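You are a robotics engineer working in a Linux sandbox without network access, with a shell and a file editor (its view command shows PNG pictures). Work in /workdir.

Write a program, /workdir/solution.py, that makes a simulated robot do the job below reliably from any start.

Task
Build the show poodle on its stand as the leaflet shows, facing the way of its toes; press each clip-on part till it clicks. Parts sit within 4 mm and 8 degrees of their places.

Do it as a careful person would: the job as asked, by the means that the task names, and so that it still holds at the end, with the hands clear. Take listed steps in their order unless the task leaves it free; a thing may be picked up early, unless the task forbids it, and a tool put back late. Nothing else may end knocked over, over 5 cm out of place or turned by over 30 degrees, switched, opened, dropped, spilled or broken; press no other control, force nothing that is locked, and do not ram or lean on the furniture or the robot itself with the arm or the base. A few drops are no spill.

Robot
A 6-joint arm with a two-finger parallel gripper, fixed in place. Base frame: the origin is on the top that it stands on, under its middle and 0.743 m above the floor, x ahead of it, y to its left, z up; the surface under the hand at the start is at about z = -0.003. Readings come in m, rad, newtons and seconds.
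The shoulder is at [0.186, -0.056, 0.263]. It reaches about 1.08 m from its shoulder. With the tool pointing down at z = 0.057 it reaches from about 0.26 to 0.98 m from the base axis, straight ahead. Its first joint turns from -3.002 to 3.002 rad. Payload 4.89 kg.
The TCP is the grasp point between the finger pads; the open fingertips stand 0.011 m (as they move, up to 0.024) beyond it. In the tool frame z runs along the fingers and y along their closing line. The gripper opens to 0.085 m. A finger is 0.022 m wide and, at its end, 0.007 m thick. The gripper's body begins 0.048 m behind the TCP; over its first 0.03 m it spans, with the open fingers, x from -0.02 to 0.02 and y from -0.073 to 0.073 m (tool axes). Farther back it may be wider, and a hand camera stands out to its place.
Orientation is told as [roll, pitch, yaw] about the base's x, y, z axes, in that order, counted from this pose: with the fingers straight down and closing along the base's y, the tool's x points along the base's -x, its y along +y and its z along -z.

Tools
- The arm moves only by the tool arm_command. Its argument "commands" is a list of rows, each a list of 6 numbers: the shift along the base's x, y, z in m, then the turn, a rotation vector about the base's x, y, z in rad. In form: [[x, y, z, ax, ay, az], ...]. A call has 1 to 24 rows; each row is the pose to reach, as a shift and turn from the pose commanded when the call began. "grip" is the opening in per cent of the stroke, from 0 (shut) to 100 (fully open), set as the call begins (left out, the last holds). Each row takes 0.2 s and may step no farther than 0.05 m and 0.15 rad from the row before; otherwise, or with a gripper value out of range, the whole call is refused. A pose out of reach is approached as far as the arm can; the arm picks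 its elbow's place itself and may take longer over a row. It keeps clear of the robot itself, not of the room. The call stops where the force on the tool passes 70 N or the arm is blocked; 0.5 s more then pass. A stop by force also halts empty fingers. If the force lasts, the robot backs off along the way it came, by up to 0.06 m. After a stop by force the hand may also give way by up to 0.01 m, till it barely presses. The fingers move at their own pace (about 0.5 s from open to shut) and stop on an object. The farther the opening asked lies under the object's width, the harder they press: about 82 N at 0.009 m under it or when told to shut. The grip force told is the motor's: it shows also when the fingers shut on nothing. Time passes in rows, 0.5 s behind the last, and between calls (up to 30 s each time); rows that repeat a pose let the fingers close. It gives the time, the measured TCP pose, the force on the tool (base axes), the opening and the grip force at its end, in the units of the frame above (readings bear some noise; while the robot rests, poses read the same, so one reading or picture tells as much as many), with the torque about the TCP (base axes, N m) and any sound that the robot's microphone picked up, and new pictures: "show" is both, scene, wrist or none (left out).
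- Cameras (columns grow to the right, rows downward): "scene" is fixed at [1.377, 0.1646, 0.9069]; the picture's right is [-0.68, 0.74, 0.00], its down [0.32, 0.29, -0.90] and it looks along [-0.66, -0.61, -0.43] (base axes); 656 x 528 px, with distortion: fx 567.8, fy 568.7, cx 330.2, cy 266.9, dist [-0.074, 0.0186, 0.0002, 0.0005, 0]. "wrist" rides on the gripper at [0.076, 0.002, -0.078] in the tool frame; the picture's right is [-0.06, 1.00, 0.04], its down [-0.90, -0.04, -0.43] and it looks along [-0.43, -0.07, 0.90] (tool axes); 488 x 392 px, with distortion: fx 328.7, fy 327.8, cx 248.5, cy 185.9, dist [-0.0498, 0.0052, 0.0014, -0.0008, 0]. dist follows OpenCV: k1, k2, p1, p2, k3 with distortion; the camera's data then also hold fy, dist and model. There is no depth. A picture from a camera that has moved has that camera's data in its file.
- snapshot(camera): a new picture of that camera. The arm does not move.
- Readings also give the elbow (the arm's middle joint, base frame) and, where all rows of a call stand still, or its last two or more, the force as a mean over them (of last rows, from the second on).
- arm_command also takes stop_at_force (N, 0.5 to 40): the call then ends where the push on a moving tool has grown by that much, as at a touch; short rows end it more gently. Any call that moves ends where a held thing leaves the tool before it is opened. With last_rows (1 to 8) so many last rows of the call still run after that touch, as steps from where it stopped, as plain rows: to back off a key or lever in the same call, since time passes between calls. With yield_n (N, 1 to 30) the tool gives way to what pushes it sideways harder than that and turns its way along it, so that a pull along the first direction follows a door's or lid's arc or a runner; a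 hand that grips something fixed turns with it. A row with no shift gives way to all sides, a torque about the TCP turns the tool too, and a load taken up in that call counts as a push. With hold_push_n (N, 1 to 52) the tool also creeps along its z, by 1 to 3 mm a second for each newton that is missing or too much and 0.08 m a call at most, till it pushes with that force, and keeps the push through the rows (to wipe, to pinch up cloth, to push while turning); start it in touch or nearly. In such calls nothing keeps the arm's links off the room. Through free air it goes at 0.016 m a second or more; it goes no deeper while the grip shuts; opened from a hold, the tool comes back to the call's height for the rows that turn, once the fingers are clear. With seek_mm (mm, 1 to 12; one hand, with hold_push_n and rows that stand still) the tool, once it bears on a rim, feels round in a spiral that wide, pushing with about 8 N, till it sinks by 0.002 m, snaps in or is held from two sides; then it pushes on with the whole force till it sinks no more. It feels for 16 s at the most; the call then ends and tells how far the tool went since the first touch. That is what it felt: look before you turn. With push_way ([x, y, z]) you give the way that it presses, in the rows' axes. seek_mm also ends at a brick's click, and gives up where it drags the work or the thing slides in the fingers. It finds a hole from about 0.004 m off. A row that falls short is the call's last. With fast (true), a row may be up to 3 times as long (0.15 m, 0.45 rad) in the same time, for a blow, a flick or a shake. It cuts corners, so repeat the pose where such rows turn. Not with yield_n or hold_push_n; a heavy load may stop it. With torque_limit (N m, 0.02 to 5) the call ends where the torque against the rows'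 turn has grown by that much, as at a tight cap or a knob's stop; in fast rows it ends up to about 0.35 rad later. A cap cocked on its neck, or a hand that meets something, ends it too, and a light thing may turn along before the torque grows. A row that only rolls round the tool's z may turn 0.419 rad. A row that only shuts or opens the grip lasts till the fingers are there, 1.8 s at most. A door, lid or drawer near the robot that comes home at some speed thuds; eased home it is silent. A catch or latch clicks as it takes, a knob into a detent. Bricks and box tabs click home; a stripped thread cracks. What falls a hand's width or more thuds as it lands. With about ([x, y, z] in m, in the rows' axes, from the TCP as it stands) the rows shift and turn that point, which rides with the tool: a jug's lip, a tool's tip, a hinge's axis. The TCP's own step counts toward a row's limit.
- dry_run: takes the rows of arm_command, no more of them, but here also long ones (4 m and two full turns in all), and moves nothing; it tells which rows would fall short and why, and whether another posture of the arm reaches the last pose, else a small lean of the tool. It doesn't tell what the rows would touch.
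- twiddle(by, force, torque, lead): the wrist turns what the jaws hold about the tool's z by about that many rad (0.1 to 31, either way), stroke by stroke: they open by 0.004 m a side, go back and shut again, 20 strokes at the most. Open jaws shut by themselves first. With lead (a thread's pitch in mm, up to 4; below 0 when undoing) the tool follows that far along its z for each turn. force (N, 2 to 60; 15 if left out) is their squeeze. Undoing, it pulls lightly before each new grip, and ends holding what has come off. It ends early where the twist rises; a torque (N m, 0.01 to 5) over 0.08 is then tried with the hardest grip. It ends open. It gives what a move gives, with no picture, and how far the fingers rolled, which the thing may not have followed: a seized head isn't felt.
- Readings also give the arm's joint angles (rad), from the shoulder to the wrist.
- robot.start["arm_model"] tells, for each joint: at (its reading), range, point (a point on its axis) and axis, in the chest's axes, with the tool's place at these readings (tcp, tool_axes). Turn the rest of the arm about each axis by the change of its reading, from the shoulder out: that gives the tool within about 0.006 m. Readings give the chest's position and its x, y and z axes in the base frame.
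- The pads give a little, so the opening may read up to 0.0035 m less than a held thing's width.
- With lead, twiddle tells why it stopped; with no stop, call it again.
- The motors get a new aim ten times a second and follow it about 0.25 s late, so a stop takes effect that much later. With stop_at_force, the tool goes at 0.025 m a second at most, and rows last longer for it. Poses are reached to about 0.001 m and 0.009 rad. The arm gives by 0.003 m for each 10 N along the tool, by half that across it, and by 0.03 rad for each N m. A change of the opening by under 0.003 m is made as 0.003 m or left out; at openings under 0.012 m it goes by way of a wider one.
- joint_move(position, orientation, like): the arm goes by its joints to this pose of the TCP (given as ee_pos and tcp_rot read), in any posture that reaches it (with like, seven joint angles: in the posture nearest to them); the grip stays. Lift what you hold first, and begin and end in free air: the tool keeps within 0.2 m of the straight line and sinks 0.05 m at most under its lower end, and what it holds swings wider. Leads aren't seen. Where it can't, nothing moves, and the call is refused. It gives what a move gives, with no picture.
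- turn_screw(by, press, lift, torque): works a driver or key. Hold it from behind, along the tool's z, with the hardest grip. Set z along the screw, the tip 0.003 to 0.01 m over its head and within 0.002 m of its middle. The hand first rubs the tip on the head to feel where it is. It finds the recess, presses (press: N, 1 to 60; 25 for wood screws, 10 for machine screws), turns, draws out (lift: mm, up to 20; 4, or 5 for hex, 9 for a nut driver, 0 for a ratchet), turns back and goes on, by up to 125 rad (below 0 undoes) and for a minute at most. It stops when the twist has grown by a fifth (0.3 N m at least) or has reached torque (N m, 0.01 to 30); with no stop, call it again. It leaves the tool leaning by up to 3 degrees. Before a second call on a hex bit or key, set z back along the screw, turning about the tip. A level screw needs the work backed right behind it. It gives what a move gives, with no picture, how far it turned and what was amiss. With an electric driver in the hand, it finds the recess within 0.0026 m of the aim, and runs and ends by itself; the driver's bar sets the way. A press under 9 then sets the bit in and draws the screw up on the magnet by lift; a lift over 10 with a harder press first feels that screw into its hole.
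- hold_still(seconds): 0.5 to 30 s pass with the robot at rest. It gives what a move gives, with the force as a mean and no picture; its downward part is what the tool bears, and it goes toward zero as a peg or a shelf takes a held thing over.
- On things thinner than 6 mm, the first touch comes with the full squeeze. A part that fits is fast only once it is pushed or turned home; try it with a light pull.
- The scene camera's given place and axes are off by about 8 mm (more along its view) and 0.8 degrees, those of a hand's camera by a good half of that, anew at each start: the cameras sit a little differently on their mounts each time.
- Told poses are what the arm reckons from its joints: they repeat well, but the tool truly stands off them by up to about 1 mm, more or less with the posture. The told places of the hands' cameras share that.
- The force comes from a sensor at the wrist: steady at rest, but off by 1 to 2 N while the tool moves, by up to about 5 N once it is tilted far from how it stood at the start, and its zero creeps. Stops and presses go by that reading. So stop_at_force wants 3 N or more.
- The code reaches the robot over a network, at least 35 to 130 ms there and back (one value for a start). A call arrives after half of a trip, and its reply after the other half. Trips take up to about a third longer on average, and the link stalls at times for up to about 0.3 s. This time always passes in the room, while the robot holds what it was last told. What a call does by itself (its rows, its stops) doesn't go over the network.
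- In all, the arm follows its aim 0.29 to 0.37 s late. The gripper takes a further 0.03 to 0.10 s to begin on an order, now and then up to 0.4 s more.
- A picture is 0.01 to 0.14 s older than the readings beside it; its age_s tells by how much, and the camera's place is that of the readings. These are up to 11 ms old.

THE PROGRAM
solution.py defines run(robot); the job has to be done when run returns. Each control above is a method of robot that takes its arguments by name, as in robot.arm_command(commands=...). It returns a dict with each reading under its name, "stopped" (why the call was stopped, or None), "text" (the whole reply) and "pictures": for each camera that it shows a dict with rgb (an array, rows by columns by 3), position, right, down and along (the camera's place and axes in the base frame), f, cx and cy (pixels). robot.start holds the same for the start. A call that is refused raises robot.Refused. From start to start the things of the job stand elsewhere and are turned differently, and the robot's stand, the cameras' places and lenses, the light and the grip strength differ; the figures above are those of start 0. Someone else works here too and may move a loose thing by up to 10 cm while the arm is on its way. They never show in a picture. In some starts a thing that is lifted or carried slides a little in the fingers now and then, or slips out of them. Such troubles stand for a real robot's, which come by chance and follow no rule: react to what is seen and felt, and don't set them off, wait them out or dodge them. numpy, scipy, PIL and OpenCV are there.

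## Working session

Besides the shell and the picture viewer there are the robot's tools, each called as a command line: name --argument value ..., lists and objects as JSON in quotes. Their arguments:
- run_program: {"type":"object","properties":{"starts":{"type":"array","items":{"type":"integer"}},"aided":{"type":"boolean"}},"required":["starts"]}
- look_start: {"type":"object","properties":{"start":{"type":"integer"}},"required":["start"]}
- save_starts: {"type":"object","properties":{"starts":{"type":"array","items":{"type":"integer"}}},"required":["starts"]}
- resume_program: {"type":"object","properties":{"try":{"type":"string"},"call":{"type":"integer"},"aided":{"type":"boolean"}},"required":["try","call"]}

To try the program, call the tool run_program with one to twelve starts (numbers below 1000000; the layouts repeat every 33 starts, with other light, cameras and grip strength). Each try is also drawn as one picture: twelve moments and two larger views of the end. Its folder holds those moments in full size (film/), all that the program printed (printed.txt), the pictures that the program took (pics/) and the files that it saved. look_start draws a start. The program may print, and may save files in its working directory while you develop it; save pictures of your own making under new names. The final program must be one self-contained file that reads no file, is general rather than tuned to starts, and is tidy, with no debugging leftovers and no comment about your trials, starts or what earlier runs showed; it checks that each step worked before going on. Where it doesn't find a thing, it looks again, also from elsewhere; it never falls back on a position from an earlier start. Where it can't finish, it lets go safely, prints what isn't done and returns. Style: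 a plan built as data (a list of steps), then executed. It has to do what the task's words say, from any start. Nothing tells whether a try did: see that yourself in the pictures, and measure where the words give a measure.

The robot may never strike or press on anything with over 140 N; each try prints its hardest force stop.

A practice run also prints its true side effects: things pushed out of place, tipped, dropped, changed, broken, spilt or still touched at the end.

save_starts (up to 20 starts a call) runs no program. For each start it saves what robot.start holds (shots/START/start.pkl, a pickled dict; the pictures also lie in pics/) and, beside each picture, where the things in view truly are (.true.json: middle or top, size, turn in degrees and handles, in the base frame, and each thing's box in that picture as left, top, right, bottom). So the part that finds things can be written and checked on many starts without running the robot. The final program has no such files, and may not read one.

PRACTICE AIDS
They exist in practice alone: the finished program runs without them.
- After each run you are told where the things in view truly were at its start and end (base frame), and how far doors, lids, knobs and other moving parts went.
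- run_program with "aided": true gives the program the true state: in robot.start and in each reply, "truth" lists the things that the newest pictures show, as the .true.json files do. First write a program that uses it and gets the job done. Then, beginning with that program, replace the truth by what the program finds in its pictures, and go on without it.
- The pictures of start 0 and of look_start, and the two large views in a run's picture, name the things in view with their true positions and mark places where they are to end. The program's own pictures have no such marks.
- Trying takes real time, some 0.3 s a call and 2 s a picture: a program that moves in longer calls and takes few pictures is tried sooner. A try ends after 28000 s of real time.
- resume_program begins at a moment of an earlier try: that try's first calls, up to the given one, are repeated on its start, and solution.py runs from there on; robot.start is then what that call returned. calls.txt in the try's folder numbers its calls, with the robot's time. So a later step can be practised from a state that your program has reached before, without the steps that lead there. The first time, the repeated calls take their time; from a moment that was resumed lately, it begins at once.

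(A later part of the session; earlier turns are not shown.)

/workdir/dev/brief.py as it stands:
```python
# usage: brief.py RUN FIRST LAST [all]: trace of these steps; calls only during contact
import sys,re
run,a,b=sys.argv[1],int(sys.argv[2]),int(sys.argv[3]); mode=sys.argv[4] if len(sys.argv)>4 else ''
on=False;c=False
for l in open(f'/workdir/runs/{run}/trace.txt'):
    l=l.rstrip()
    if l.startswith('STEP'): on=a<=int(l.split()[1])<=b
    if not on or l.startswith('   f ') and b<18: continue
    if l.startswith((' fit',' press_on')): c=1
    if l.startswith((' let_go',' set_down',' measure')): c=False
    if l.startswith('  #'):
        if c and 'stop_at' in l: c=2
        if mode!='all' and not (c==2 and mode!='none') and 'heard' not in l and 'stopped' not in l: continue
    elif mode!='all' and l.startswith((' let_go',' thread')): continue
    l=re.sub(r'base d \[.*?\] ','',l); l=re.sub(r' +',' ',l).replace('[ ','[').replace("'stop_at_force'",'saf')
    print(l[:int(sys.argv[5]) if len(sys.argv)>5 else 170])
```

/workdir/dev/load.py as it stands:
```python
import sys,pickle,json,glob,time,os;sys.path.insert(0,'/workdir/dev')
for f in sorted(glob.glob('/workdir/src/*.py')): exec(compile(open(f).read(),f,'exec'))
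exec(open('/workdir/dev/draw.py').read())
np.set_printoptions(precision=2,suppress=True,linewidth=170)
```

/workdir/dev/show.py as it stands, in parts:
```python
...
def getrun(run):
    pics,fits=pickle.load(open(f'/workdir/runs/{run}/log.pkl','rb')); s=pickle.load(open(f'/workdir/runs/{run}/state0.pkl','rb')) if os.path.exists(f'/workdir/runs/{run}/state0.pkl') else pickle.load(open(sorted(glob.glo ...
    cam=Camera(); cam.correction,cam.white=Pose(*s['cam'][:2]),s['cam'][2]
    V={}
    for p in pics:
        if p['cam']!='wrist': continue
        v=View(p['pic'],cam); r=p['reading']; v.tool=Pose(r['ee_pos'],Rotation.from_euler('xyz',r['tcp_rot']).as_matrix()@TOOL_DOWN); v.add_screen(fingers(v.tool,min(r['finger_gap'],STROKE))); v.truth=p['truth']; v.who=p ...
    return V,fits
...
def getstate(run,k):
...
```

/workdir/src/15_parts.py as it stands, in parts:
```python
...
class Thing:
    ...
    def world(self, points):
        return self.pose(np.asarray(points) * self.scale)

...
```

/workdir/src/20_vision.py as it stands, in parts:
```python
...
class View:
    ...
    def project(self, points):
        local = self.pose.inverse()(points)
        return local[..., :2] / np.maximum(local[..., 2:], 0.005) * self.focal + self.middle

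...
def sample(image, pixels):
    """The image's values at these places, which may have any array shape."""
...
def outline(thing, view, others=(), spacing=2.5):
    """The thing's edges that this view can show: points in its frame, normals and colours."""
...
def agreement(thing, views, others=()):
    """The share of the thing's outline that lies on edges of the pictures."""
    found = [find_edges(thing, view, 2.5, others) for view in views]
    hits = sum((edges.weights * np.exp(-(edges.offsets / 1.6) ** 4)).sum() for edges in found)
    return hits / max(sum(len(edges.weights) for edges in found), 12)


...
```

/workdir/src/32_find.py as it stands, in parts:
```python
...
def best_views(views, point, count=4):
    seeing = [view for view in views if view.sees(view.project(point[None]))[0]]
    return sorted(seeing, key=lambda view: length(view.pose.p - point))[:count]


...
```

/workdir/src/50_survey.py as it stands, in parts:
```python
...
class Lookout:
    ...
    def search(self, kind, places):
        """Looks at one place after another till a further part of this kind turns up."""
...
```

View /tmp/a.png

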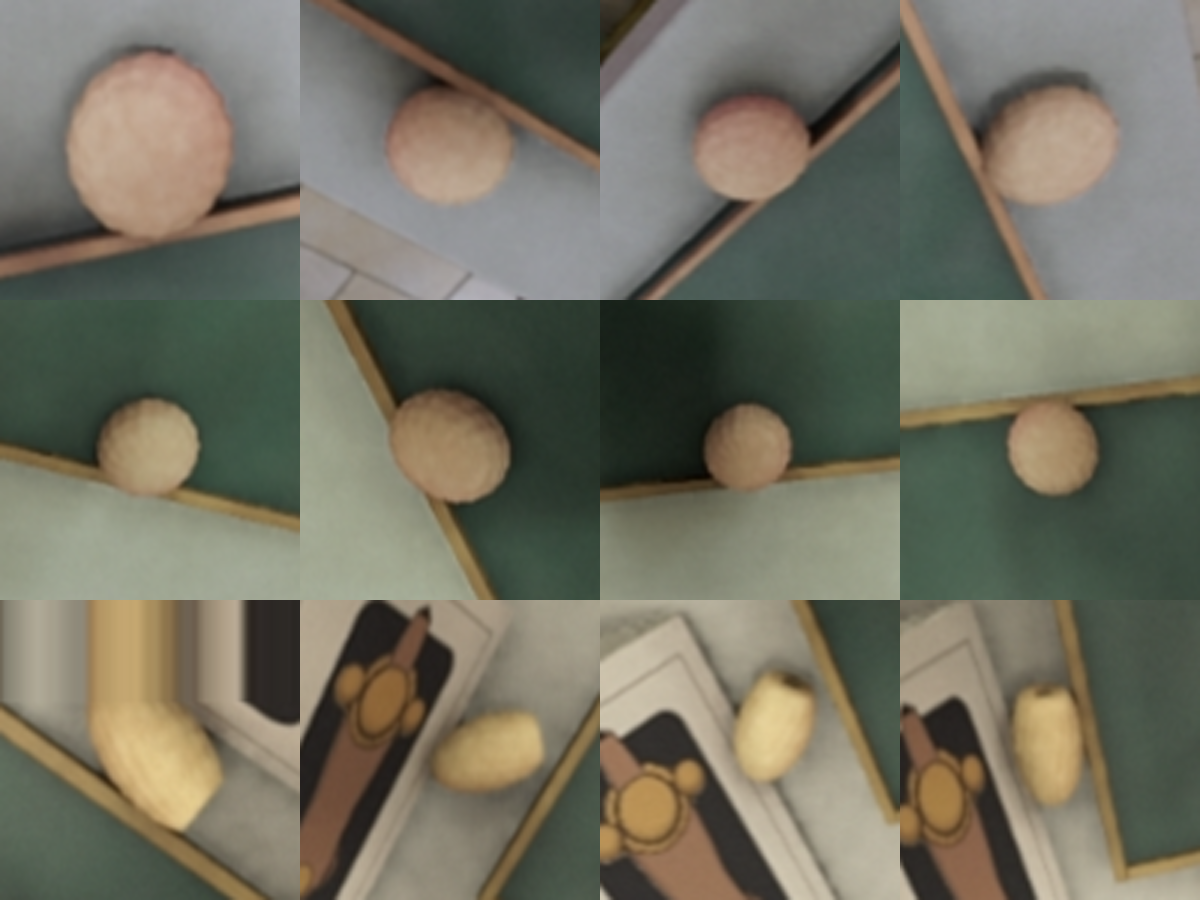

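```bash
cd /workdir && cat > /tmp/t.py <<'E'
__name__='x'; exec(open('/workdir/dev/show.py').read())
def hue(thing, views, others, inset=2):
    colours = []
    for view in views:
        points, normals, names = outline(thing, view, others)
        chosen = (names != "bore") & (names != "plate")
        colours.append(sample(view.planes, view.project(thing.world(points[chosen])) - inset * normals[chosen]))
    light, warm, yellow = np.vstack(colours).T
    return np.median(yellow) / max(np.median(warm), 1)
for run in [f'019_start{s}' for s in (1,3,4,7,28,29,32)]+['018_start2']:
    V,F=getrun(run); b=getstate(run,0); vs=[v for v in V.values() if v.n<60]
    print(run,' '.join('%s %.2f'%(t.kind.name[:3],hue(t,best_views(vs,t.centre),b.room.things)) for t in sorted(b.room.things,key=lambda t:(t.kind.colour,t.kind.name))))
    print('    agree',' '.join('%s %.2f'%(t.kind.name[:3],agreement(t,best_views(vs,t.centre),b.room.things)) for t in sorted(b.room.things,key=lambda t:(t.kind.colour,t.kind.name))))
E
python3 /tmp/t.py;  python3 dev/brief.py 019_start4 13 18 none 150 | grep -v "^ home" | head -70
```

```text
019_start1 bod -0.20 for -0.40 for -0.32 hea -0.38 hin -0.33 hin -0.38 nec -0.16 tai -0.08 sta -0.39 col -0.39 ank 0.17 ank 0.21 ank 0.19 ank 0.22 ear 0.21 ear 0.14 man 0.17 pom 0.45 top 0.22
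    agree bod 0.35 for 0.69 for 0.87 hea 0.97 hin 0.97 hin 0.77 nec 0.99 tai 0.81 sta 0.98 col 0.97 ank 0.92 ank 0.92 ank 0.92 ank 0.96 ear 0.95 ear 0.96 man 0.94 pom 1.00 top 1.00
019_start3 bod -0.04 for -0.14 for -0.15 hea -0.03 hin -0.02 hin -0.01 nec -0.08 tai -0.14 sta -0.14 col -0.26 ank 0.32 ank 0.30 ank 0.30 ank 0.30 ear 0.45 ear 0.44 man 0.36 pom 0.36
    agree bod 0.84 for 0.97 for 0.94 hea 0.99 hin 0.99 hin 0.97 nec 0.93 tai 0.98 sta 0.95 col 0.94 ank 0.99 ank 0.99 ank 0.95 ank 0.99 ear 1.00 ear 0.99 man 0.98 pom 0.99
019_start4 bod -0.10 for -0.03 for -0.01 hea 0.10 hin 0.07 hin 0.09 nec 0.08 tai -0.22 sta -0.04 col -0.27 ank 0.42 ank 0.51 ank 0.50 ank 0.45 ear 0.52 ear 0.50 man 0.48 pom 0.27 top 0.49
    agree bod 0.96 for 0.76 for 0.98 hea 0.52 hin 1.00 hin 0.88 nec 0.92 tai 0.74 sta 0.94 col 0.96 ank 1.00 ank 1.00 ank 0.99 ank 0.74 ear 0.94 ear 0.89 man 0.99 pom 1.00 top 1.00
019_start7 bod -0.17 for -0.37 for -0.36 hea -0.29 hin -0.33 hin -0.31 nec 0.01 tai -0.29 sta -0.29 col -0.52 ank 0.15 ank 0.15 ank 0.14 ear 0.28 ear 0.21 man 0.19 top 0.20
    agree bod 0.98 for 0.97 for 0.95 hea 0.98 hin 0.96 hin 0.93 nec 0.96 tai 0.99 sta 0.90 col 1.00 ank 1.00 ank 1.00 ank 1.00 ear 1.00 ear 0.95 man 1.00 top 0.92
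019_start28 bod -0.05 for -0.23 for -0.22 hea -0.19 hin 0.05 hin 0.01 nec -0.09 sta 0.04 col -0.47 ank 0.29 ank 0.31 ank 0.31 ank 0.32 ear 0.61 ear 0.49 man 0.51 pom 0.43 top 0.61
    agree bod 0.97 for 0.99 for 0.96 hea 1.00 hin 0.97 hin 0.96 nec 0.95 sta 0.91 col 0.99 ank 0.92 ank 0.98 ank 1.00 ank 0.94 ear 1.00 ear 0.97 man 0.94 pom 0.98 top 1.00
019_start29 bod -0.15 for -0.03 for -0.02 hea -0.31 hin -0.22 hin -0.24 nec -0.22 tai 0.05 sta -0.15 col -0.27 ank 0.24 ank 0.23 ank 0.22 ank 0.22 ear 0.18 ear 0.12 man 0.35 pom 0.33 top 0.17
    agree bod 0.95 for 1.00 for 0.96 hea 0.91 hin 0.99 hin 0.93 nec 0.95 tai 0.71 sta 0.99 col 0.99 ank 1.00 ank 1.00 ank 0.98 ank 0.98 ear 0.98 ear 0.97 man 1.00 pom 1.00 top 0.99
019_start32 bod -0.13 for -0.16 for -0.19 hea 0.05 hin 0.17 hin 0.16 nec -0.04 tai -0.14 sta 0.07 col -0.14 ank 0.30 ank 0.37 ank 0.37 ank 0.38 ear 0.59 ear 0.41 man 0.47 pom 0.55 top 0.60
    agree bod 0.92 for 0.98 for 0.93 hea 0.98 hin 0.99 hin 0.97 nec 0.91 tai 0.97 sta 0.95 col 0.82 ank 0.86 ank 1.00 ank 0.99 ank 1.00 ear 1.00 ear 0.98 man 0.98 pom 1.00 top 0.74
018_start2 bod 0.13 for 0.13 for 0.13 hea -0.19 hin -0.12 hin -0.18 nec -0.16 tai -0.14 sta -0.11 col -0.26 ank 0.22 ank 0.18 ank 0.25 ank 0.27 ear 0.59 ear 0.60 man 0.54 pom 0.32 top 0.39
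    agree bod 0.87 for 0.99 for 0.96 hea 0.99 hin 0.97 hin 0.96 nec 0.98 tai 0.98 sta 0.97 col 0.99 ank 1.00 ank 1.00 ank 1.00 ank 0.94 ear 1.00 ear 1.00 man 1.00 pom 1.00 top 0.89
STEP 13 ear call 842 t 1286 cpu 128
 measure ear [338.8 -59.9 7.8] moved [0.7 0. 0.7] tilt 84 err [-0.2 0.1 0.8] truetilt 85 like 0.99 views 2
 grasp w38.6 o54.6 m-10.9 tilt6 slant90 2
 gap 35.8/20 True
 load d [-0.3 0.1 0.1] rot [-0.1 0.2 0.2] slant 89.9 agree 0.99 err [0.4 0.2 0.8] truetilt 85
 fit
 set_down
 load d [-0.2 -0.1 0.2] rot [-0.1 -0.4 0.1] slant 90.0 agree 0.98 err [0. -0.7 0.4] truetilt 88
 #866 t1323 7 [0.6 0.1 -5.5] {saf: 3} -> [453.6 -94.2 33.3] F [0.6, -0.6, -0.1] gap 35.8/20 {'stopped': 'row 7:force'}
 measure ear [457.5 -91.4 15.2] moved [-2.6 2. -0.4] tilt 99 err [-0.5 -0.4 1.2] truetilt 100 like 1.00 views 2
 grasp w24.2 o40.2 m-2.1 tilt60 slant40 1
 gap 21.8/16 True
 load d [-0.2 -0. -0.4] rot [0.1 0.6 -0. ] slant 40.4 agree 0.99 err [0.3 0.1 0.7] truetilt 99
 fit
 set_down
 load d [-0.7 0.1 0.2] rot [0. 0.2 -0. ] slant 40.6 agree 0.95 err [0. -0.2 0.5] truetilt 1
 #893 t1369 7 [-0.5 0.6 -5.7] {saf: 3} -> [459.4 -63.5 37.9] F [-0.4, 0.2, -1.2] gap 21.8/16 {'stopped': 'row 7:force'}
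 measure ear [469.6 -74.3 23.3] moved [-0.2 -0.3 0. ] tilt 0 err [-0.4 -0.3 1.3] truetilt 0 like 1.00 views 2
 grasp w24.3 o40.3 m8.0 tilt0 slant0 0
 gap 21.8/18 True
 load d [0.9 0. -0.2] rot [0.2 -1.3 -0. ] slant 2.0 agree 1.00 err [-0.1 0.5 1.2] truetilt 0
 fit
 load d [-0. 0. 0.] rot [0. -0. 0.] slant 2.0 agree 0.01 err [-12.1 -0.4 -33.5] truetilt 156
 model d [-0.1 -0.1 -0. ] yaw 0.03 agree 0.86 True err [-0.4 0.2 2.3] truetilt 0 headyaw 92.1 [92.0]
 load d [0. -0. 0.] rot [-0. -0. 0.] slant 2.0 agree 0.05 err [-12.1 -0.3 -32.7] truetilt 155
 model d [-0.1 -0. -0. ] yaw -0.03 agree 0.85 True err [-0.5 0.2 2.3] truetilt 0 headyaw 92.1 [92.0]
 #924 t1413 5 [0. 0. -10.2] {saf: 12} -> [453.6 -302.5 259.5] F [0.1, 0.8, 1.6] gap 14.7/0 {'stopped': 'stopped in row 5: the held thing left the tool
 TROUBLE the ear slipped out of the fingers
 #925 t1415 3 [0. 0. 0.] {'grip': 52.6} -> [454. -302.5 258.5] F [0.7, -0.5, -0.7] gap 44.5/0 {'heard': 'thud'}
 seated ear d [0.8 -0.1 19.2] rot [0. -0. -2.] err [-7. -94.3 246.4] truetilt 100 NOT SEEN
 SEARCH ear [460. -302.3 260.4] 1
 measure ear [370.5 -211.9 7.3] moved [-2.8 -4.4 -7.1] tilt 86 err [-0.5 -0.9 0.3] truetilt 85 like 0.98 views 2
 grasp w24.2 o30.2 m-26.7 tilt23 slant106 2
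 #960 t1468 8 [-8.4 -5.4 -24.6] {saf: 6} -> [384.6 -200.2 36.9] F [0.4, -1.4, 1.9] gap 30.4/0 {'stopped': 'row 6:force'}
 #961 t1470 4 [-3.6 -0.8 -10.5] {saf: 6} -> [384.8 -199.5 36.3] F [0.8, -0.7, 0.4] gap 30.7/1 {'stopped': 'row 3:force'}
 #962 t1471 4 [-3.8 -1.5 -9.9] {saf: 6} -> [384.8 -199.5 36.1] F [0.9, -1.1, 0.3] gap 30.7/0 {'stopped': 'row 3:force'}
 gap 30.7/0 False
 TROUBLE the fingers did not get hold of it
 measure ear [465.7 -209. 15. ] moved [-4.4 1.1 -0.7] tilt 99 err [-0.3 0. 1. ] truetilt 100 like 0.96 views 2
 grasp w24.2 o40.2 m-9.0 tilt16 slant111 2
 gap 22.1/17 True
 load d [-0.1 -0. 0.1] rot [-0. -0.5 -0. ] slant 111.2 agree 0.93 err [-0.4 -0.4 0.4] truetilt 100
 fit
 set_down
 load d [-0.1 0.3 1. ] rot [0. 0.8 0.1] slant 112.0 agree 0.94 err [-0.5 0.1 -0.3] truetilt 89
 #984 t1505 8 [0.1 0.6 -6.1] {saf: 3} -> [479.8 -99.5 34.6] F [0.4, -0.8, 0.3] gap 22.1/17 {'stopped': 'row 8:force'}
 measure ear [471.1 -101.3 15.7] moved [0.8 2.5 0.6] tilt 85 err [0.1 -0.3 0.7] truetilt 85 like 1.00 views 2
 grasp w24.3 o40.3 m-3.5 tilt27 slant60 1
 gap 21.8/16 True
 load d [0.5 0.1 -0.2] rot [-0. 0.8 -0. ] slant 59.0 agree 0.97 err [-0.6 -0.5 0.8] truetilt 85
 fit
 set_down
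 load d [0.9 0.1 -0.3] rot [0. -0.2 0.1] slant 59.2 agree 0.98 err [-0.2 0.8 1.8] truetilt 1
 #1006 t1539 7 [0. 0.3 -5.6] {saf: 3} -> [452.3 -85.7 33. ] F [-1.3, 0.1, -0.2] gap 21.8/16 {'stopped': 'row 7:force'}
 measure ear [459.6 -104.5 23.2] moved [-0. -0.1 -1. ] tilt 1 err [-0.4 -0.5 1.2] truetilt 0 like 1.00 views 2
 grasp w24.2 o40.2 m7.9 tilt1 slant0 0
 gap 21.1/18 True
 load d [0.1 -0. -0. ] rot [-0.1 -0.6 0. ] slant 0.7 agree 0.99 err [-0.2 0. 1. ] truetilt 0
 fit
 load d [0.2 0.3 -1.6] rot [0.3 -0.1 -0. ] slant 0.8 agree 0.99 err [0.4 -0.4 1.3] truetilt 3
 model d [0.2 -0. 0. ] yaw 0.06 agree 0.84 True err [-0.3 0.2 2.3] truetilt 0 headyaw 103.0 [103.0]
 load d [0. -0.1 -0.4] rot [0.3 -0.5 -0. ] slant 1.4 agree 0.97 err [0.8 -0.2 1.1] truetilt 3
 model d [-0.3 -0.2 -0. ] yaw -0.03 agree 0.86 True err [-0.6 0. 2.3] truetilt 0 headyaw 103.0 [103.0]
 #1038 t1590 2 [-0. -0. -2.7] -> [455.2 -309.3 252.3] F [0.6, 0.9, 5.8] gap 22.7/20 {'heard': 'snap'}
 seated ear d [0.1 -0.1 -0.2] rot [-0.3 -0.1 -0.9] err [0. -0.3 0. ] truetilt 1
STEP 14 ear call 1047 t 1604 cpu 156
 measure ear [370.4 -211.7 7.4] moved [-0.3 -0.2 -0.3] tilt 86 err [-0.6 -0.7 0.4] truetilt 85 like 0.92 views 2
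 grasp w24.2 o40.2 m-29.6 tilt23 slant106 2
 #1058 t1623 8 [-9. -4.5 -23.3] {saf: 6} -> [381.2 -204.9 36.5] F [0.5, -0.4, 0.6] gap 40.3/0 {'stopped': 'row 7:force'}
 #1059 t1624 4 [-2.6 -1.3 -8.2] {saf: 6} -> [381.6 -204.5 35.7] F [0.6, -0.6, 0.0] gap 40.3/0 {'stopped': 'row 3:force'}
```

```bash
cd /workdir && grep -E "^  #9(0[6-9]|1[0-9]|2[0-4]) " runs/019_start4/trace.txt | cut -c1-150; python3 dev/show.py 019_start4 /tmp/a.png 912 918r 959 1057
```

```text
  #906 t1388 2 [-0.3  0.5 -0.7]  -> [466.7 -76.4  36.9] F [0.6, -0.2, -0.4] gap 40.3/0 
  #907 t1390 2 [ 0.  -0.6  0.5]  -> [466.7 -77.2  37.6] F [0.6, -0.4, -0.6] gap 40.3/0 
  #908 t1391 2 [ 0.   0.2 -0.2]  -> [466.8 -77.2  37.6] F [0.5, -0.4, -0.6] gap 40.3/0 
  #909 t1392 3 [0. 0. 0.] {'grip': 15.6} -> [467.1 -77.2  37.8] F [0.6, -0.4, -1.1] gap 21.8/18 
  #910 t1394 4 [ 0.  0. 16.]  -> [467.  -77.2  53.7] F [0.4, -0.5, -1.5] gap 21.8/18 
  #911 t1395 3 [ 0. -0. 20.]  -> [466.4 -76.8  73.6] F [0.5, -0.5, -1.4] gap 21.8/18 
  #912 pic pick
  #914 t1400 20 [ -12.2 -225.3  237.3]  -> [ 454.8 -302.5  310.8] F [0.3, -0.4, -0.6] gap 17.6/5 
  #915 pic align
  #916 t1402 5 [ -0.7   0.2 -32.1]  -> [ 453.9 -301.9  278.7] F [0.8, 0.0, -0.4] gap 17.6/6 
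  #917 t1403 2 [ 0.2 -0.4 -0. ]  -> [ 453.6 -302.5  278.7] F [0.4, -0.2, -0.6] gap 17.6/6 
  #918 t1404 2 [ 0.5  0.2 -0. ]  -> [ 454.7 -302.4  278.6] F [0.3, -0.3, -0.6] gap 17.6/6 
  #919 pic align
  #920 t1406 2 [-0.6  0.1 -1.9]  -> [ 453.7 -301.7  276.5] F [0.3, -0.4, -0.9] gap 17.6/6 
  #921 t1407 2 [ 0.4 -0.6  0.2]  -> [ 454.1 -302.9  276.4] F [0.1, -0.4, -1.0] gap 17.6/6 
  #922 t1408 2 [-0.   0.6  0.3]  -> [ 454.4 -302.4  277.2] F [0.5, -0.4, -1.0] gap 17.6/6 
  #923 t1410 8 [-0.3  0.1 -9.5] {'stop_at_force': 6} -> [ 454.  -302.3  267.7] F [0.3, -0.3, -0.5] gap 17.6/5 
  #924 t1413 5 [  0.    0.  -10.2] {'stop_at_force': 12} -> [ 453.6 -302.5  259.5] F [0.1, 0.8, 1.6] gap 14.7/0 {'stopped': 'stopped in row 5: the helTraceback (most recent call last):
  File "/workdir/dev/show.py", line 41, in <module>
    ims.append(crop(t,V[n],o,label=f'{n} {f[1]} {t.kind.name}') if a[-1]=='c' else whole(V[n],[] if a[-1]=='r' else [t]+o))
                                                                                         ~^^^
KeyError: 918
```

```bash
cd /workdir && python3 dev/brief.py 019_start1 16 18 '' 140 | grep -v "^ home" | head -64
```

```text
STEP 16 tail call 1007 t 1438 cpu 152
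 measure tail [329.5 -174.1 10.2] moved [-9.9 6.3 1. ] tilt 88 like 0.89 views 2
 grasp w13.0 o29.0 m-11.4 tilt20 slant107 2
 gap 12.7/77 True
 load d [0.1 0.1 -0.1] rot [-0. -0.6 -0. ] slant 106.5 agree 0.93
 fit
 set_down
 load d [0.4 -0. -0.1] rot [-0.1 -0.3 -0.2] slant 106.2 agree 0.93
 #1029 t1472 7 [0.1 0.3 -5.7] {saf: 3} -> [445.2 -238.8 30.7] F [1.1, 0.9, 1.2] gap 12.7/76 {'stopped': 'row 6:force'}
 measure tail [439.1 -251.7 8.6] moved [-0.8 -0.2 0.5] tilt 92 like 0.98 views 2
 grasp w12.7 o28.7 m-3.5 tilt25 slant67 1
 gap 11.2/62 True
 load d [0.3 -0. 0.9] rot [-0. 0.8 -0. ] slant 66.1 agree 1.00
 fit
 set_down
 load d [0.3 -0.1 -0. ] rot [-0. -0.4 -0.1] slant 66.5 agree 1.00
 #1056 t1515 7 [-0. -0.4 -5.5] {saf: 3} -> [447.7 -240.3 32.2] F [1.4, 3.4, 0.8] gap 11.2/61 {'stopped': 'row 6:force'}
 measure tail [439.1 -261.2 24.1] moved [0. 0.4 -0.6] tilt 1 like 0.97 views 2
 grasp w12.7 o28.7 m7.9 tilt1 slant1 0
 gap 12.3/76 True
 load d [-0. 0.1 0.3] rot [-0. -0.1 0. ] slant 0.8 agree 0.83
 fit
 load d [2.6 0. 5.1] rot [-0. -10. -0.] slant 9.3 agree 0.43
 model d [0.1 -0.4 -0. ] yaw 0.72 agree 0.86 True err [-1.2 -1.4 2. ] truetilt 0 headyaw -167.5 [-168.0]
 load d [0. -0. -0.4] rot [0. -8.5 0. ] slant 17.7 agree 0.67
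 model d [0.1 0.6 0. ] yaw 0.18 agree 0.82 True err [-1.1 -0.9 2. ] truetilt 0 headyaw -166.3 [-168.0]
 #1087 t1557 8 [-0.6 -0.4 -9.1] {saf: 6} -> [432.1 -507.5 211.3] F [-0.2, 1.6, 1.5] gap 12.3/76 {'stopped': 'row 8:force'}
 #1088 t1558 3 [-0.1 0.3 -2.5] {saf: 6} -> [432.1 -507.5 211.3] F [-0.4, 2.5, 6.1] gap 12.3/76
 #1089 t1559 2 [-0.1 0.1 1.7] -> [432.1 -507.5 211.3] F [-0.1, 2.2, 4.0] gap 12.3/76
 #1090 t1560 4 [0. 0. -6.8] {saf: 12} -> [431.9 -507.6 211.3] F [-0.3, 1.7, 1.8] gap 12.3/77 {'stopped': 'row 4:force'}
 #1091 t1562 4 [0. 0. -6.8] {saf: 12} -> [432. -507.8 211.3] F [0.1, 1.7, 2.3] gap 12.3/77 {'stopped': 'row 4:force'}
 #1092 t1563 2 [0. -0. -2.7] -> [432. -507.9 211.2] F [-0.3, 3.2, 9.2] gap 12.3/76
 #1093 t1564 2 [-0.1 0.2 -2.7] -> [432. -508. 211.3] F [-0.5, 4.2, 14.1] gap 12.3/77
 #1094 t1565 2 [-0.1 0.4 -2.7] -> [431.8 -507.9 211.3] F [0.7, 4.8, 20.6] gap 12.3/76
 #1095 t1566 2 [0.1 0.4 -2.7] -> [432.1 -507.8 211.3] F [-1.2, 4.7, 27.5] gap 12.3/77
 #1096 t1567 2 [-0.2 0.4 -2.7] -> [432.2 -507.9 211.2] F [-1.6, 5.5, 32.0] gap 12.3/76
 #1097 t1568 2 [-0.3 0.6 -2.7] -> [432.1 -508. 211.2] F [-1.1, 4.7, 38.6] gap 12.3/77
 #1098 t1569 2 [-0.2 0.4 -2.7] -> [431.8 -508. 211.1] F [-0.1, 4.8, 44.5] gap 12.3/76
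 #1099 t1570 2 [-0. 0.4 -2.7] -> [432. -508. 211.1] F [-1.0, 4.1, 48.9] gap 12.3/76
 #1100 t1571 2 [-0.2 0.3 -2.7] -> [432.4 -508.1 211. ] F [-1.0, 5.6, 55.9] gap 12.3/77
 #1101 t1572 2 [-0.2 0.6 -1.4] -> [432.3 -508.1 211. ] F [-0.7, 4.3, 57.8] gap 12.3/77
 #1102 t1573 2 [-0.1 0.4 -1.1] -> [432.2 -508.2 211. ] F [-1.0, 4.7, 60.0] gap 12.3/77
 #1103 t1574 4 [-0.2 0.4 22.2] -> [431.2 -506.4 211.1] F [2.6, -3.1, 11.6] gap 12.3/76
 #1104 t1576 2 [0.4 -0.7 3.8] -> [430.9 -505.1 211.5] F [2.2, -0.9, 4.5] gap 12.3/77
 #1105 t1576 2 [0.3 -0.4 1.1] -> [431.6 -504.3 211.7] F [0.4, 1.8, 1.8] gap 12.3/76
 #1106 t1578 3 [0. 0. 0.] {'grip': 26.6} -> [431.6 -504.3 211.7] F [0.4, 1.8, 1.7] gap 22.4/0 {'heard': 'thud'}
 seated tail d [-3.4 1.3 3.7] rot [0. -0. -0.1] NOT SEEN
 SEARCH tail [432.6 -498.8 189.4] 1
 measure tail [408.1 -442.4 1. ] moved [-0.1 0.7 0.8] tilt 88 like 0.97 views 2
 GRASPS 4
 grasp w43.8 o49.8 m-18.9 tilt20 slant92 2
 gap 34.0/7 False
 TROUBLE the fingers did not get hold of it
 measure tail [413.3 -445.6 0.4] moved [5. -3.2 -0.5] tilt 91 like 0.97 views 2
 GRASPS 0
 TROUBLE there is no way to take it
 measure tail [413.3 -446. -0.2] moved [0. -0.3 -0.6] tilt 93 like 0.91 views 2
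 GRASPS 0
 TROUBLE there is no way to take it
 measure tail [413.4 -446. -0.4] moved [0.1 -0.1 -0.2] tilt 94 like 0.94 views 2
 GRASPS 0
 TROUBLE there is no way to take it
 measure tail [413.2 -446.1 -0.4] moved [-0.2 -0. -0. ] tilt 94 like 0.93 views 2
 GRASPS 0
```

```bash
cd /workdir && grep -B14 -A8 "passed its limit" runs/019_start28/trace.txt | cut -c1-150; grep -A40 "^STEP 18" runs/019_start28/trace.txt | grep -v "^  #" | cut -c1-120
```

```text
  #797 dry would fall short: row 22, 23, 24 (row 22: the arm would meet the robot's body; short by 0.036 m and 0.0 rad; no clear posture reac
  #798 dry would fall short: row 22, 23, 24 (row 22: the arm would meet the robot's body; short by 0.036 m and 0.0 rad; no clear posture reac
  #799 dry would fall short: row 23, 24 (row 23: the arm would meet the robot's body; short by 0.036 m and 0.0 rad; no clear posture reaches 
  #800 dry would fall short: row 23, 24 (row 23: the arm would meet the robot's body; short by 0.036 m and 0.0 rad; no clear posture reaches 
  #801 dry would fall short: row 23, 24 (row 23: the arm would meet the robot's body; short by 0.036 m and 0.0 rad; no clear posture reaches 
  #803 t1096 9 [ 51.8 -59.8  46.4] {'grip': 100.0} -> [339.2 -93.5 149.4] F [1.2, 0.5, 0.0] gap 85.2/0 
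  #804 pic look
 measure ear [241.2 -56.9  11.3] moved [0.1 0.1 0.5] tilt 86 err [0.2 0.1 0.3] truetilt 85 like 1.00 views 2
  #806 t1102 21 [-21.4  31.3  -5.8] {'grip': 47.7} -> [317.3 -62.8 144. ] F [1.2, -0.2, 0.3] gap 40.5/0 
  #807 t1107 21 [-16.6  20.6   1.5] {'grip': 47.7} -> [300.8 -41.5 145. ] F [0.9, -0.5, 1.1] gap 40.5/0 
  #808 t1111 18 [-31.2  10.4 -96.3] {'grip': 47.7} -> [269.7 -31.6  49.4] F [0.8, -0.7, 1.5] gap 40.5/0 
  #809 pic pick
 grasp w24.6 o40.6 m-10.9 tilt45 slant132 2
  #810 t1114 10 [-17.  -15.3 -24.3] {'stop_at_force': 6} -> [252.5 -46.9  25. ] F [0.6, -0.8, 1.3] gap 40.5/0 
  #811 t1116 3 [0. 0. 0.] {'grip': 15.9} -> [253.7 -46.6  25.4] F [1.2, -0.3, 1.7] gap 21.9/91 {'stopped': 'stopped in row 3: the force on the tool pa
  gap 21.9/91 True
  #812 t1118 4 [ 0.  0. 16.]  -> [253.2 -46.6  41.6] F [0.7, -0.8, 1.0] gap 21.9/91 {'stops so far': '1, the hardest at 70 N'}
  #813 t1119 3 [ 0.  0. 20.]  -> [253.4 -46.3  60.8] F [0.3, -1.0, 0.9] gap 21.9/91 {'stops so far': '1, the hardest at 70 N'}
  #814 pic pick
 load d [-1.3  0.1  0.1] base d [-1.1  0.2 -0.1] rot [ 0.  -0.6 -0.1] slant 132.6 agree 0.94 err [ 0.2 -0.2 -1. ] truetilt 88
 fit
 set_down
  #816 t1124 15 [271.7 -15.1  -0.9]  -> [525.  -61.5  60. ] F [-0.3, -1.2, 1.7] gap 21.3/86 {'stops so far': '1, the hardest at 70 N'}
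STEP 18 inspect call 1151
 model d [ 0.3 -0.4  0. ] yaw -0.13 agree 0.91 True err [-0.1 -0.4  2.7] truetilt 0 headyaw 104.3 [104.0]
   f stand [0. 0. 0.] tilt 0.0 err [-0.1 -0.4  2.7] truetilt 0
   f ankle cuff [-54.8  18.5  32.6] tilt 0.1 err [-0.3 -0.3  0.8] truetilt 0
   f ankle cuff [-54.8 -17.5  32.4] tilt 0.0 err [ 0.3 -0.1  0.6] truetilt 0
   f ankle cuff [55.2 18.5 32.4] tilt 0.0 err [ 0.5 -0.5  0.6] truetilt 0
   f ankle cuff [ 55.  -17.8  32.5] tilt 0.0 err [ 0.4 -0.4  0.7] truetilt 0
   f hind leg [-55.1  17.9  60.6] tilt 0.3 err [ 0.3 -0.3  1.1] truetilt 0
   f hind leg [-54.9 -18.1  60.4] tilt 0.2 err [-0.2  0.1  0.9] truetilt 0
   f foreleg [55.1 18.5 60.8] tilt 0.0 err [-0.5  0.3  1.3] truetilt 0
   f foreleg [ 55.  -17.6  60.5] tilt 0.1 err [ 0.3 -0.5  1. ] truetilt 0
   f body [  0.4   0.3 122.5] tilt 0.2 err [0.2 0.  0.3] truetilt 0
   f neck [ 58.5   0.6 179.3] tilt 0.0 err [ 0.3  0.3 -0.2] truetilt 0
   f mane ring [ 57.8  -0.2 179.6] tilt 0.2 err [ 0.3 -0.1  0.9] truetilt 0
   f collar [ 58.9   1.2 197.2] tilt 0.6 err [-0.5 -0.5 -3.8] truetilt 0
   f head [ 58.6   0.3 221.6] tilt 0.2 err [0.2 1.4 1.2] truetilt 0
   f ear [ 58.4  36.3 224.6] tilt 0.4 err [-0.1  0.2  0.2] truetilt 0
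   f ear [ 58.3 -35.9 224.7] tilt 0.7 err [0.3 0.3 0.4] truetilt 0
   f topknot [ 58.4   0.3 262.1] tilt 1.0 
   f tail [-67.6   0.2 179. ] tilt 0.0 
   f pompom [-67.7   0.4 216.2] tilt 0.2 
END call 1166 t 1642 cpu 169
```

```bash
cd /workdir && python3 dev/brief.py 019_start32 0 18 none 140 | grep -v "^ home\|^ load\|^ model\|^ fit\|^  gap.*True" | uniq | head -70
```

```text
STEP 0 ankle cuff call 53 t 83 cpu 43
 measure ankle cuff [356.9 -190.7 22.4] moved [-0.5 -0.4 -0.3] tilt 0 err [0.9 0.3 0.4] truetilt 0 like 0.92 views 2
 grasp w35.7 o51.7 m8.0 tilt0 slant0 0
 #63 t130 10 [0.3 0. -33.4] {saf: 6} -> [356.8 -190.5 38.3] F [-0.2, 0.1, 0.9] gap 52.4/0 {'stopped': 'row 10force'}
 gap 29.7/49 True
 seated ankle cuff d [-0. 0.6 -0.2] rot [-0. -0.1 -1.7] err [0.8 0.7 1.3] truetilt 0
STEP 1 ankle cuff call 96 t 177 cpu 48
 measure ankle cuff [397.9 -719. 22.9] moved [-0.6 -0.3 -0.5] tilt 1 err [0.9 0. 0.9] truetilt 0 like 0.99 views 2
 grasp w35.6 o51.6 m7.7 tilt1 slant0 0
 gap 28.8/34 True
 seated ankle cuff d [-0.1 -0. -0.2] rot [-0. -0.1 0.5] err [0.7 -0.5 1.3] truetilt 0
STEP 2 ankle cuff call 137 t 238 cpu 52
 measure ankle cuff [414.5 -769.3 22.9] moved [-0.3 -0.3 -0.7] tilt 0 err [0.5 -0.3 0.9] truetilt 0 like 0.96 views 2
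 grasp w35.6 o51.6 m7.9 tilt0 slant0 0
 gap 28.8/42 True
 seated ankle cuff d [0.4 0.6 -0.3] rot [-0.1 -0.1 -0.8] err [1.1 -0.5 1.2] truetilt 0
STEP 3 ankle cuff call 172 t 294 cpu 56
 measure ankle cuff [525.9 -748.4 23.1] moved [-0.2 -0.1 -0.3] tilt 1 err [0.9 -0.4 1.1] truetilt 0 like 1.00 views 2
 grasp w35.6 o51.6 m7.9 tilt1 slant0 0
 gap 29.2/42 True
 seated ankle cuff d [0.3 -0.2 -0.2] rot [-0. 0.2 1. ] err [1.3 -0.3 1.3] truetilt 0
STEP 4 hind leg call 205 t 345 cpu 59
 measure hind leg [172.2 -795.9 14.1] moved [-1. 0.3 0.5] tilt 81 err [0.2 0.1 1.1] truetilt 81 like 0.98 views 2
 grasp w35.2 o51.2 m-8.7 tilt23 slant101 2
 gap 34.5/77 True
 set_down
 #230 t391 7 [0.2 0. -5.4] {saf: 3} -> [563.2 -464.2 35.6] F [1.2, 1.6, 0.2] gap 34.5/75 {'stopped': 'row 7:force'}
 measure hind leg [569.1 -469.1 14.2] moved [0.5 -1.9 0.1] tilt 81 err [0.1 -0.1 1.2] truetilt 81 like 0.98 views 2
 grasp w35.0 o51.0 m-0.8 tilt20 slant61 1
 gap 34.0/86 True
 set_down
 measure hind leg [569.6 -456.8 39.1] moved [0.5 -0.4 1.4] tilt 0 err [0.6 0.2 1.1] truetilt 0 like 0.97 views 2
 grasp w35.1 o51.1 m7.9 tilt0 slant0 0
 gap 34.5/86 True
 #284 t477 2 [-0.1 -0. -2.7] -> [424.7 -597.9 131.2] F [-1.0, 1.4, 7.5] gap 34.5/86 {'heard': 'snap'}
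 seated hind leg d [0.2 0.4 0.4] rot [-0.1 0.2 -2.5] err [1. -0.3 2.2] truetilt 0
STEP 5 hind leg call 295 t 492 cpu 71
 measure hind leg [349.7 -756.2 22.9] moved [8.1 -2.2 -0.3] tilt 81 err [0.7 -0.2 0.9] truetilt 81 like 0.98 views 2
 grasp w35.2 o51.2 m-2.2 tilt16 slant68 1
 gap 34.0/85 True
 set_down
 measure hind leg [388.3 -757.6 48. ] moved [-0.4 -0.8 1.1] tilt 0 err [1.3 0.4 2. ] truetilt 0 like 0.98 views 2
 grasp w35.1 o51.1 m7.9 tilt0 slant0 0
 gap 34.0/86 True
 #346 t578 2 [-0. 0. -2.7] -> [462.6 -595.8 132.2] F [-2.4, 2.4, 6.6] gap 34.0/86 {'heard': 'snap'}
 seated hind leg d [0.3 0.3 -0.1] rot [0.2 0.1 -0.6] err [1.1 -0.2 1.7] truetilt 0
STEP 6 foreleg call 356 t 590 cpu 78
 measure foreleg [149.3 -858.6 10.4] moved [-0.3 0.1 0.9] tilt 88 err [1.3 0.4 1.4] truetilt 88 like 0.98 views 2
 grasp w23.0 o39.0 m-8.8 tilt12 slant100 2
 gap 23.2/87 True
 set_down
 TROUBLE there is no place to put it down
 set_down
 TROUBLE there is no place to put it down
 set_down
 TROUBLE there is no place to put it down
 set_down
 TROUBLE there is no place to put it down
 set_down
 TROUBLE there is no place to put it down
 set_down
 TROUBLE there is no place to put it down
 set_down
 TROUBLE there is no place to put it down
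 set_down
 TROUBLE there is no place to put it down
 set_down
 TROUBLE there is no place to put it down
 set_down
 TROUBLE there is no place to put it down
```

```bash
cd /workdir && cat > dev/slips.py <<'E'
import sys,re,glob,numpy as np
for f in sorted(glob.glob(f'/workdir/runs/{sys.argv[1]}*/trace.txt')):
    n=0;tot=0
    for l in open(f):
        if l.startswith('STEP'): st=' '.join(l.split()[1:3])
        if l.startswith('  #'): n=l.split()[0]; who=l.split()[2]
        if l.startswith(' load'):
            tot+=1
            v=[np.array(x.split(),float) for x in re.findall(r'\[(.*?)\]',l)]; ag=float(re.search(r'agree (\S+)',l)[1])
            if np.linalg.norm(v[0])>2 or np.linalg.norm(v[2])>3 or ag<.7 or (len(v)>3 and 2.7<np.linalg.norm(v[3])<45): print(f.split('/')[3][4:],st,n,who,re.sub(r'base d \[.*?\] ','',re.sub(' +',' ',l.strip()))[5:])
E
python3 dev/slips.py 019; python3 dev/show.py 019_start28 /tmp/a.png 809 804
```

```text
start1 5 hind #381 align d [-0. -0. 0.1] rot [-0.1 0.1 -0. ] slant 1.0 agree 0.68 err [-0.1 -0.5 -1. ] truetilt 1
start1 7 foreleg #566 align d [ 0.6 0.1 -0.2] rot [0.3 1. 0. ] slant 0.6 agree 0.66 err [-0.6 -0.1 0.4] truetilt 1
start1 11 collar #752 align d [-0. 0.1 0.2] rot [ 0. -0.7 -0. ] slant 1.0 agree 0.55 err [ 0. 0.2 -0.8] truetilt 0
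start1 11 collar #756 align d [-0.1 -0.2 0.8] rot [ 0. 0.2 -0. ] slant 0.8 agree 0.68 err [-0.6 -0. -1.1] truetilt 1
start1 16 tail #1079 align d [2.6 0. 5.1] rot [ -0. -10. -0.] slant 9.3 agree 0.43
start1 16 tail #1083 align d [ 0. -0. -0.4] rot [ 0. -8.5 0. ] slant 17.7 agree 0.67
start28 4 hind #252 align d [ 0.3 1.3 -2. ] rot [-3.1 1.2 0. ] slant 3.7 agree 0.89 err [0.4 0.2 0.1] truetilt 4
start28 8 body #514 align d [-0.3 -0.1 1. ] rot [-0. 1.1 -0.3] slant 1.1 agree 0.69 err [-0.9 0.8 -1.6] truetilt 1
start28 8 body #518 align d [ 0.1 0. -0.3] rot [-0.1 -0.2 0. ] slant 1.1 agree 0.69 err [-0.7 0.3 -1.2] truetilt 1
start28 9 neck #557 align d [-0.3 0. 0.1] rot [ 0.2 0.3 -0. ] slant 1.8 agree 0.59 err [ 0.1 -0.4 -0.2] truetilt 1
start28 9 neck #561 align d [-0.1 0.2 0.3] rot [ 0. -0. -0.] slant 1.8 agree 0.59 err [ 0.2 -0.4 0. ] truetilt 1
start28 11 collar #693 align d [-0.3 -0.3 0.2] rot [0. 0.9 0. ] slant 0.4 agree 0.62 err [0.8 0.4 0.2] truetilt 1
start28 16 tail #1075 align d [ 0.1 -0.1 0. ] rot [0. 0.4 0. ] slant 1.0 agree 0.47
start28 16 tail #1079 align d [-0.3 -0.1 0.1] rot [-0.1 -0.3 0. ] slant 0.7 agree 0.67
start29 16 tail #995 pick d [-4.4 -0.2 -0.9] rot [-0.1 1.7 -0.1] slant 64.8 agree 0.74
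start29 16 tail #999 set_down d [-0.1 0. 0. ] rot [-0. 0.3 -0. ] slant 64.5 agree 0.66
start3 3 ankle #186 pick d [ 0. -0.1 -0.3] rot [ 0.1 3.5 -0. ] slant 28.8 agree 0.92 err [-0.6 -0.4 0.2] truetilt 0
start3 8 body #563 pick d [0.6 0.7 0.1] rot [ 0.3 -0.7 -0.1] slant 15.2 agree 0.65 err [-0.2 -0.5 0.6] truetilt 4
start3 8 body #568 align d [-0.3 0.6 0.3] rot [0.4 0.4 0. ] slant 15.6 agree 0.68 err [-1. -0.3 0.9] truetilt 1
start3 9 neck #607 align d [-0.4 0.2 0.2] rot [-0. 0.8 -0. ] slant 1.3 agree 0.62 err [-0.6 -0.3 -0.8] truetilt 1
start3 9 neck #611 align d [-0.1 -0.1 0.2] rot [ 0. 0. -0.] slant 1.3 agree 0.61 err [ 0. -0.5 -0.6] truetilt 2
start3 10 mane #645 align d [ 0.3 0.2 -0.2] rot [ 0.3 1.2 -0.2] slant 1.3 agree 0.67 err [-0.4 -0.2 0.7] truetilt 0
start3 11 collar #704 align d [-0.3 -0.4 0.5] rot [ 0. -0.8 0. ] slant 1.2 agree 0.53 err [-0.3 0.4 0.1] truetilt 1
start4 3 ankle #192 pick d [3.7 0.1 1.4] rot [-0.1 4.7 -0.1] slant 40.3 agree 0.67 err [-0.1 0.1 2.3] truetilt 9
start4 8 body #622 align d [ 3.3 0. -0.2] rot [-0.3 0.5 0.8] slant 9.8 agree 0.77 err [-1.7 -1.2 -0.3] truetilt 5
start4 11 collar #781 align d [-0.5 -0.2 0.2] rot [-0. -0.9 -0. ] slant 0.8 agree 0.51 err [ 0.2 -0.7 -0. ] truetilt 0
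start4 11 collar #784 align d [-0.1 -0.1 0.9] rot [ 0.1 0.3 -0. ] slant 0.5 agree 0.69 err [ 0.6 -1.1 -0.5] truetilt 1
start4 13 ear #915 align d [-0. 0. 0.] rot [ 0. -0. 0.] slant 2.0 agree 0.01 err [-12.1 -0.4 -33.5] truetilt 156
start4 13 ear #919 align d [ 0. -0. 0.] rot [-0. -0. 0.] slant 2.0 agree 0.05 err [-12.1 -0.3 -32.7] truetilt 155
start7 2 ankle #174 pick d [-0.8 0. 0.2] rot [-0. 3.5 0. ] slant 23.5 agree 0.90 err [-0.1 -0.4 0.3] truetilt 0
start7 5 hind #406 align d [-0. 0.1 0.1] rot [-0.2 0.1 -0. ] slant 0.6 agree 0.68 err [-0.4 -0.4 -0.3] truetilt 1
start7 10 mane #681 align d [ 0.1 -0.2 -0.3] rot [0.2 2. 0. ] slant 2.2 agree 0.65 err [-0. 0.2 1.2] truetilt 0
start7 11 collar #730 align d [-0.2 -0.4 0.8] rot [ 0. -1. 0.] slant 1.3 agree 0.58 err [ 0.5 -0.1 -0.7] truetilt 0
```

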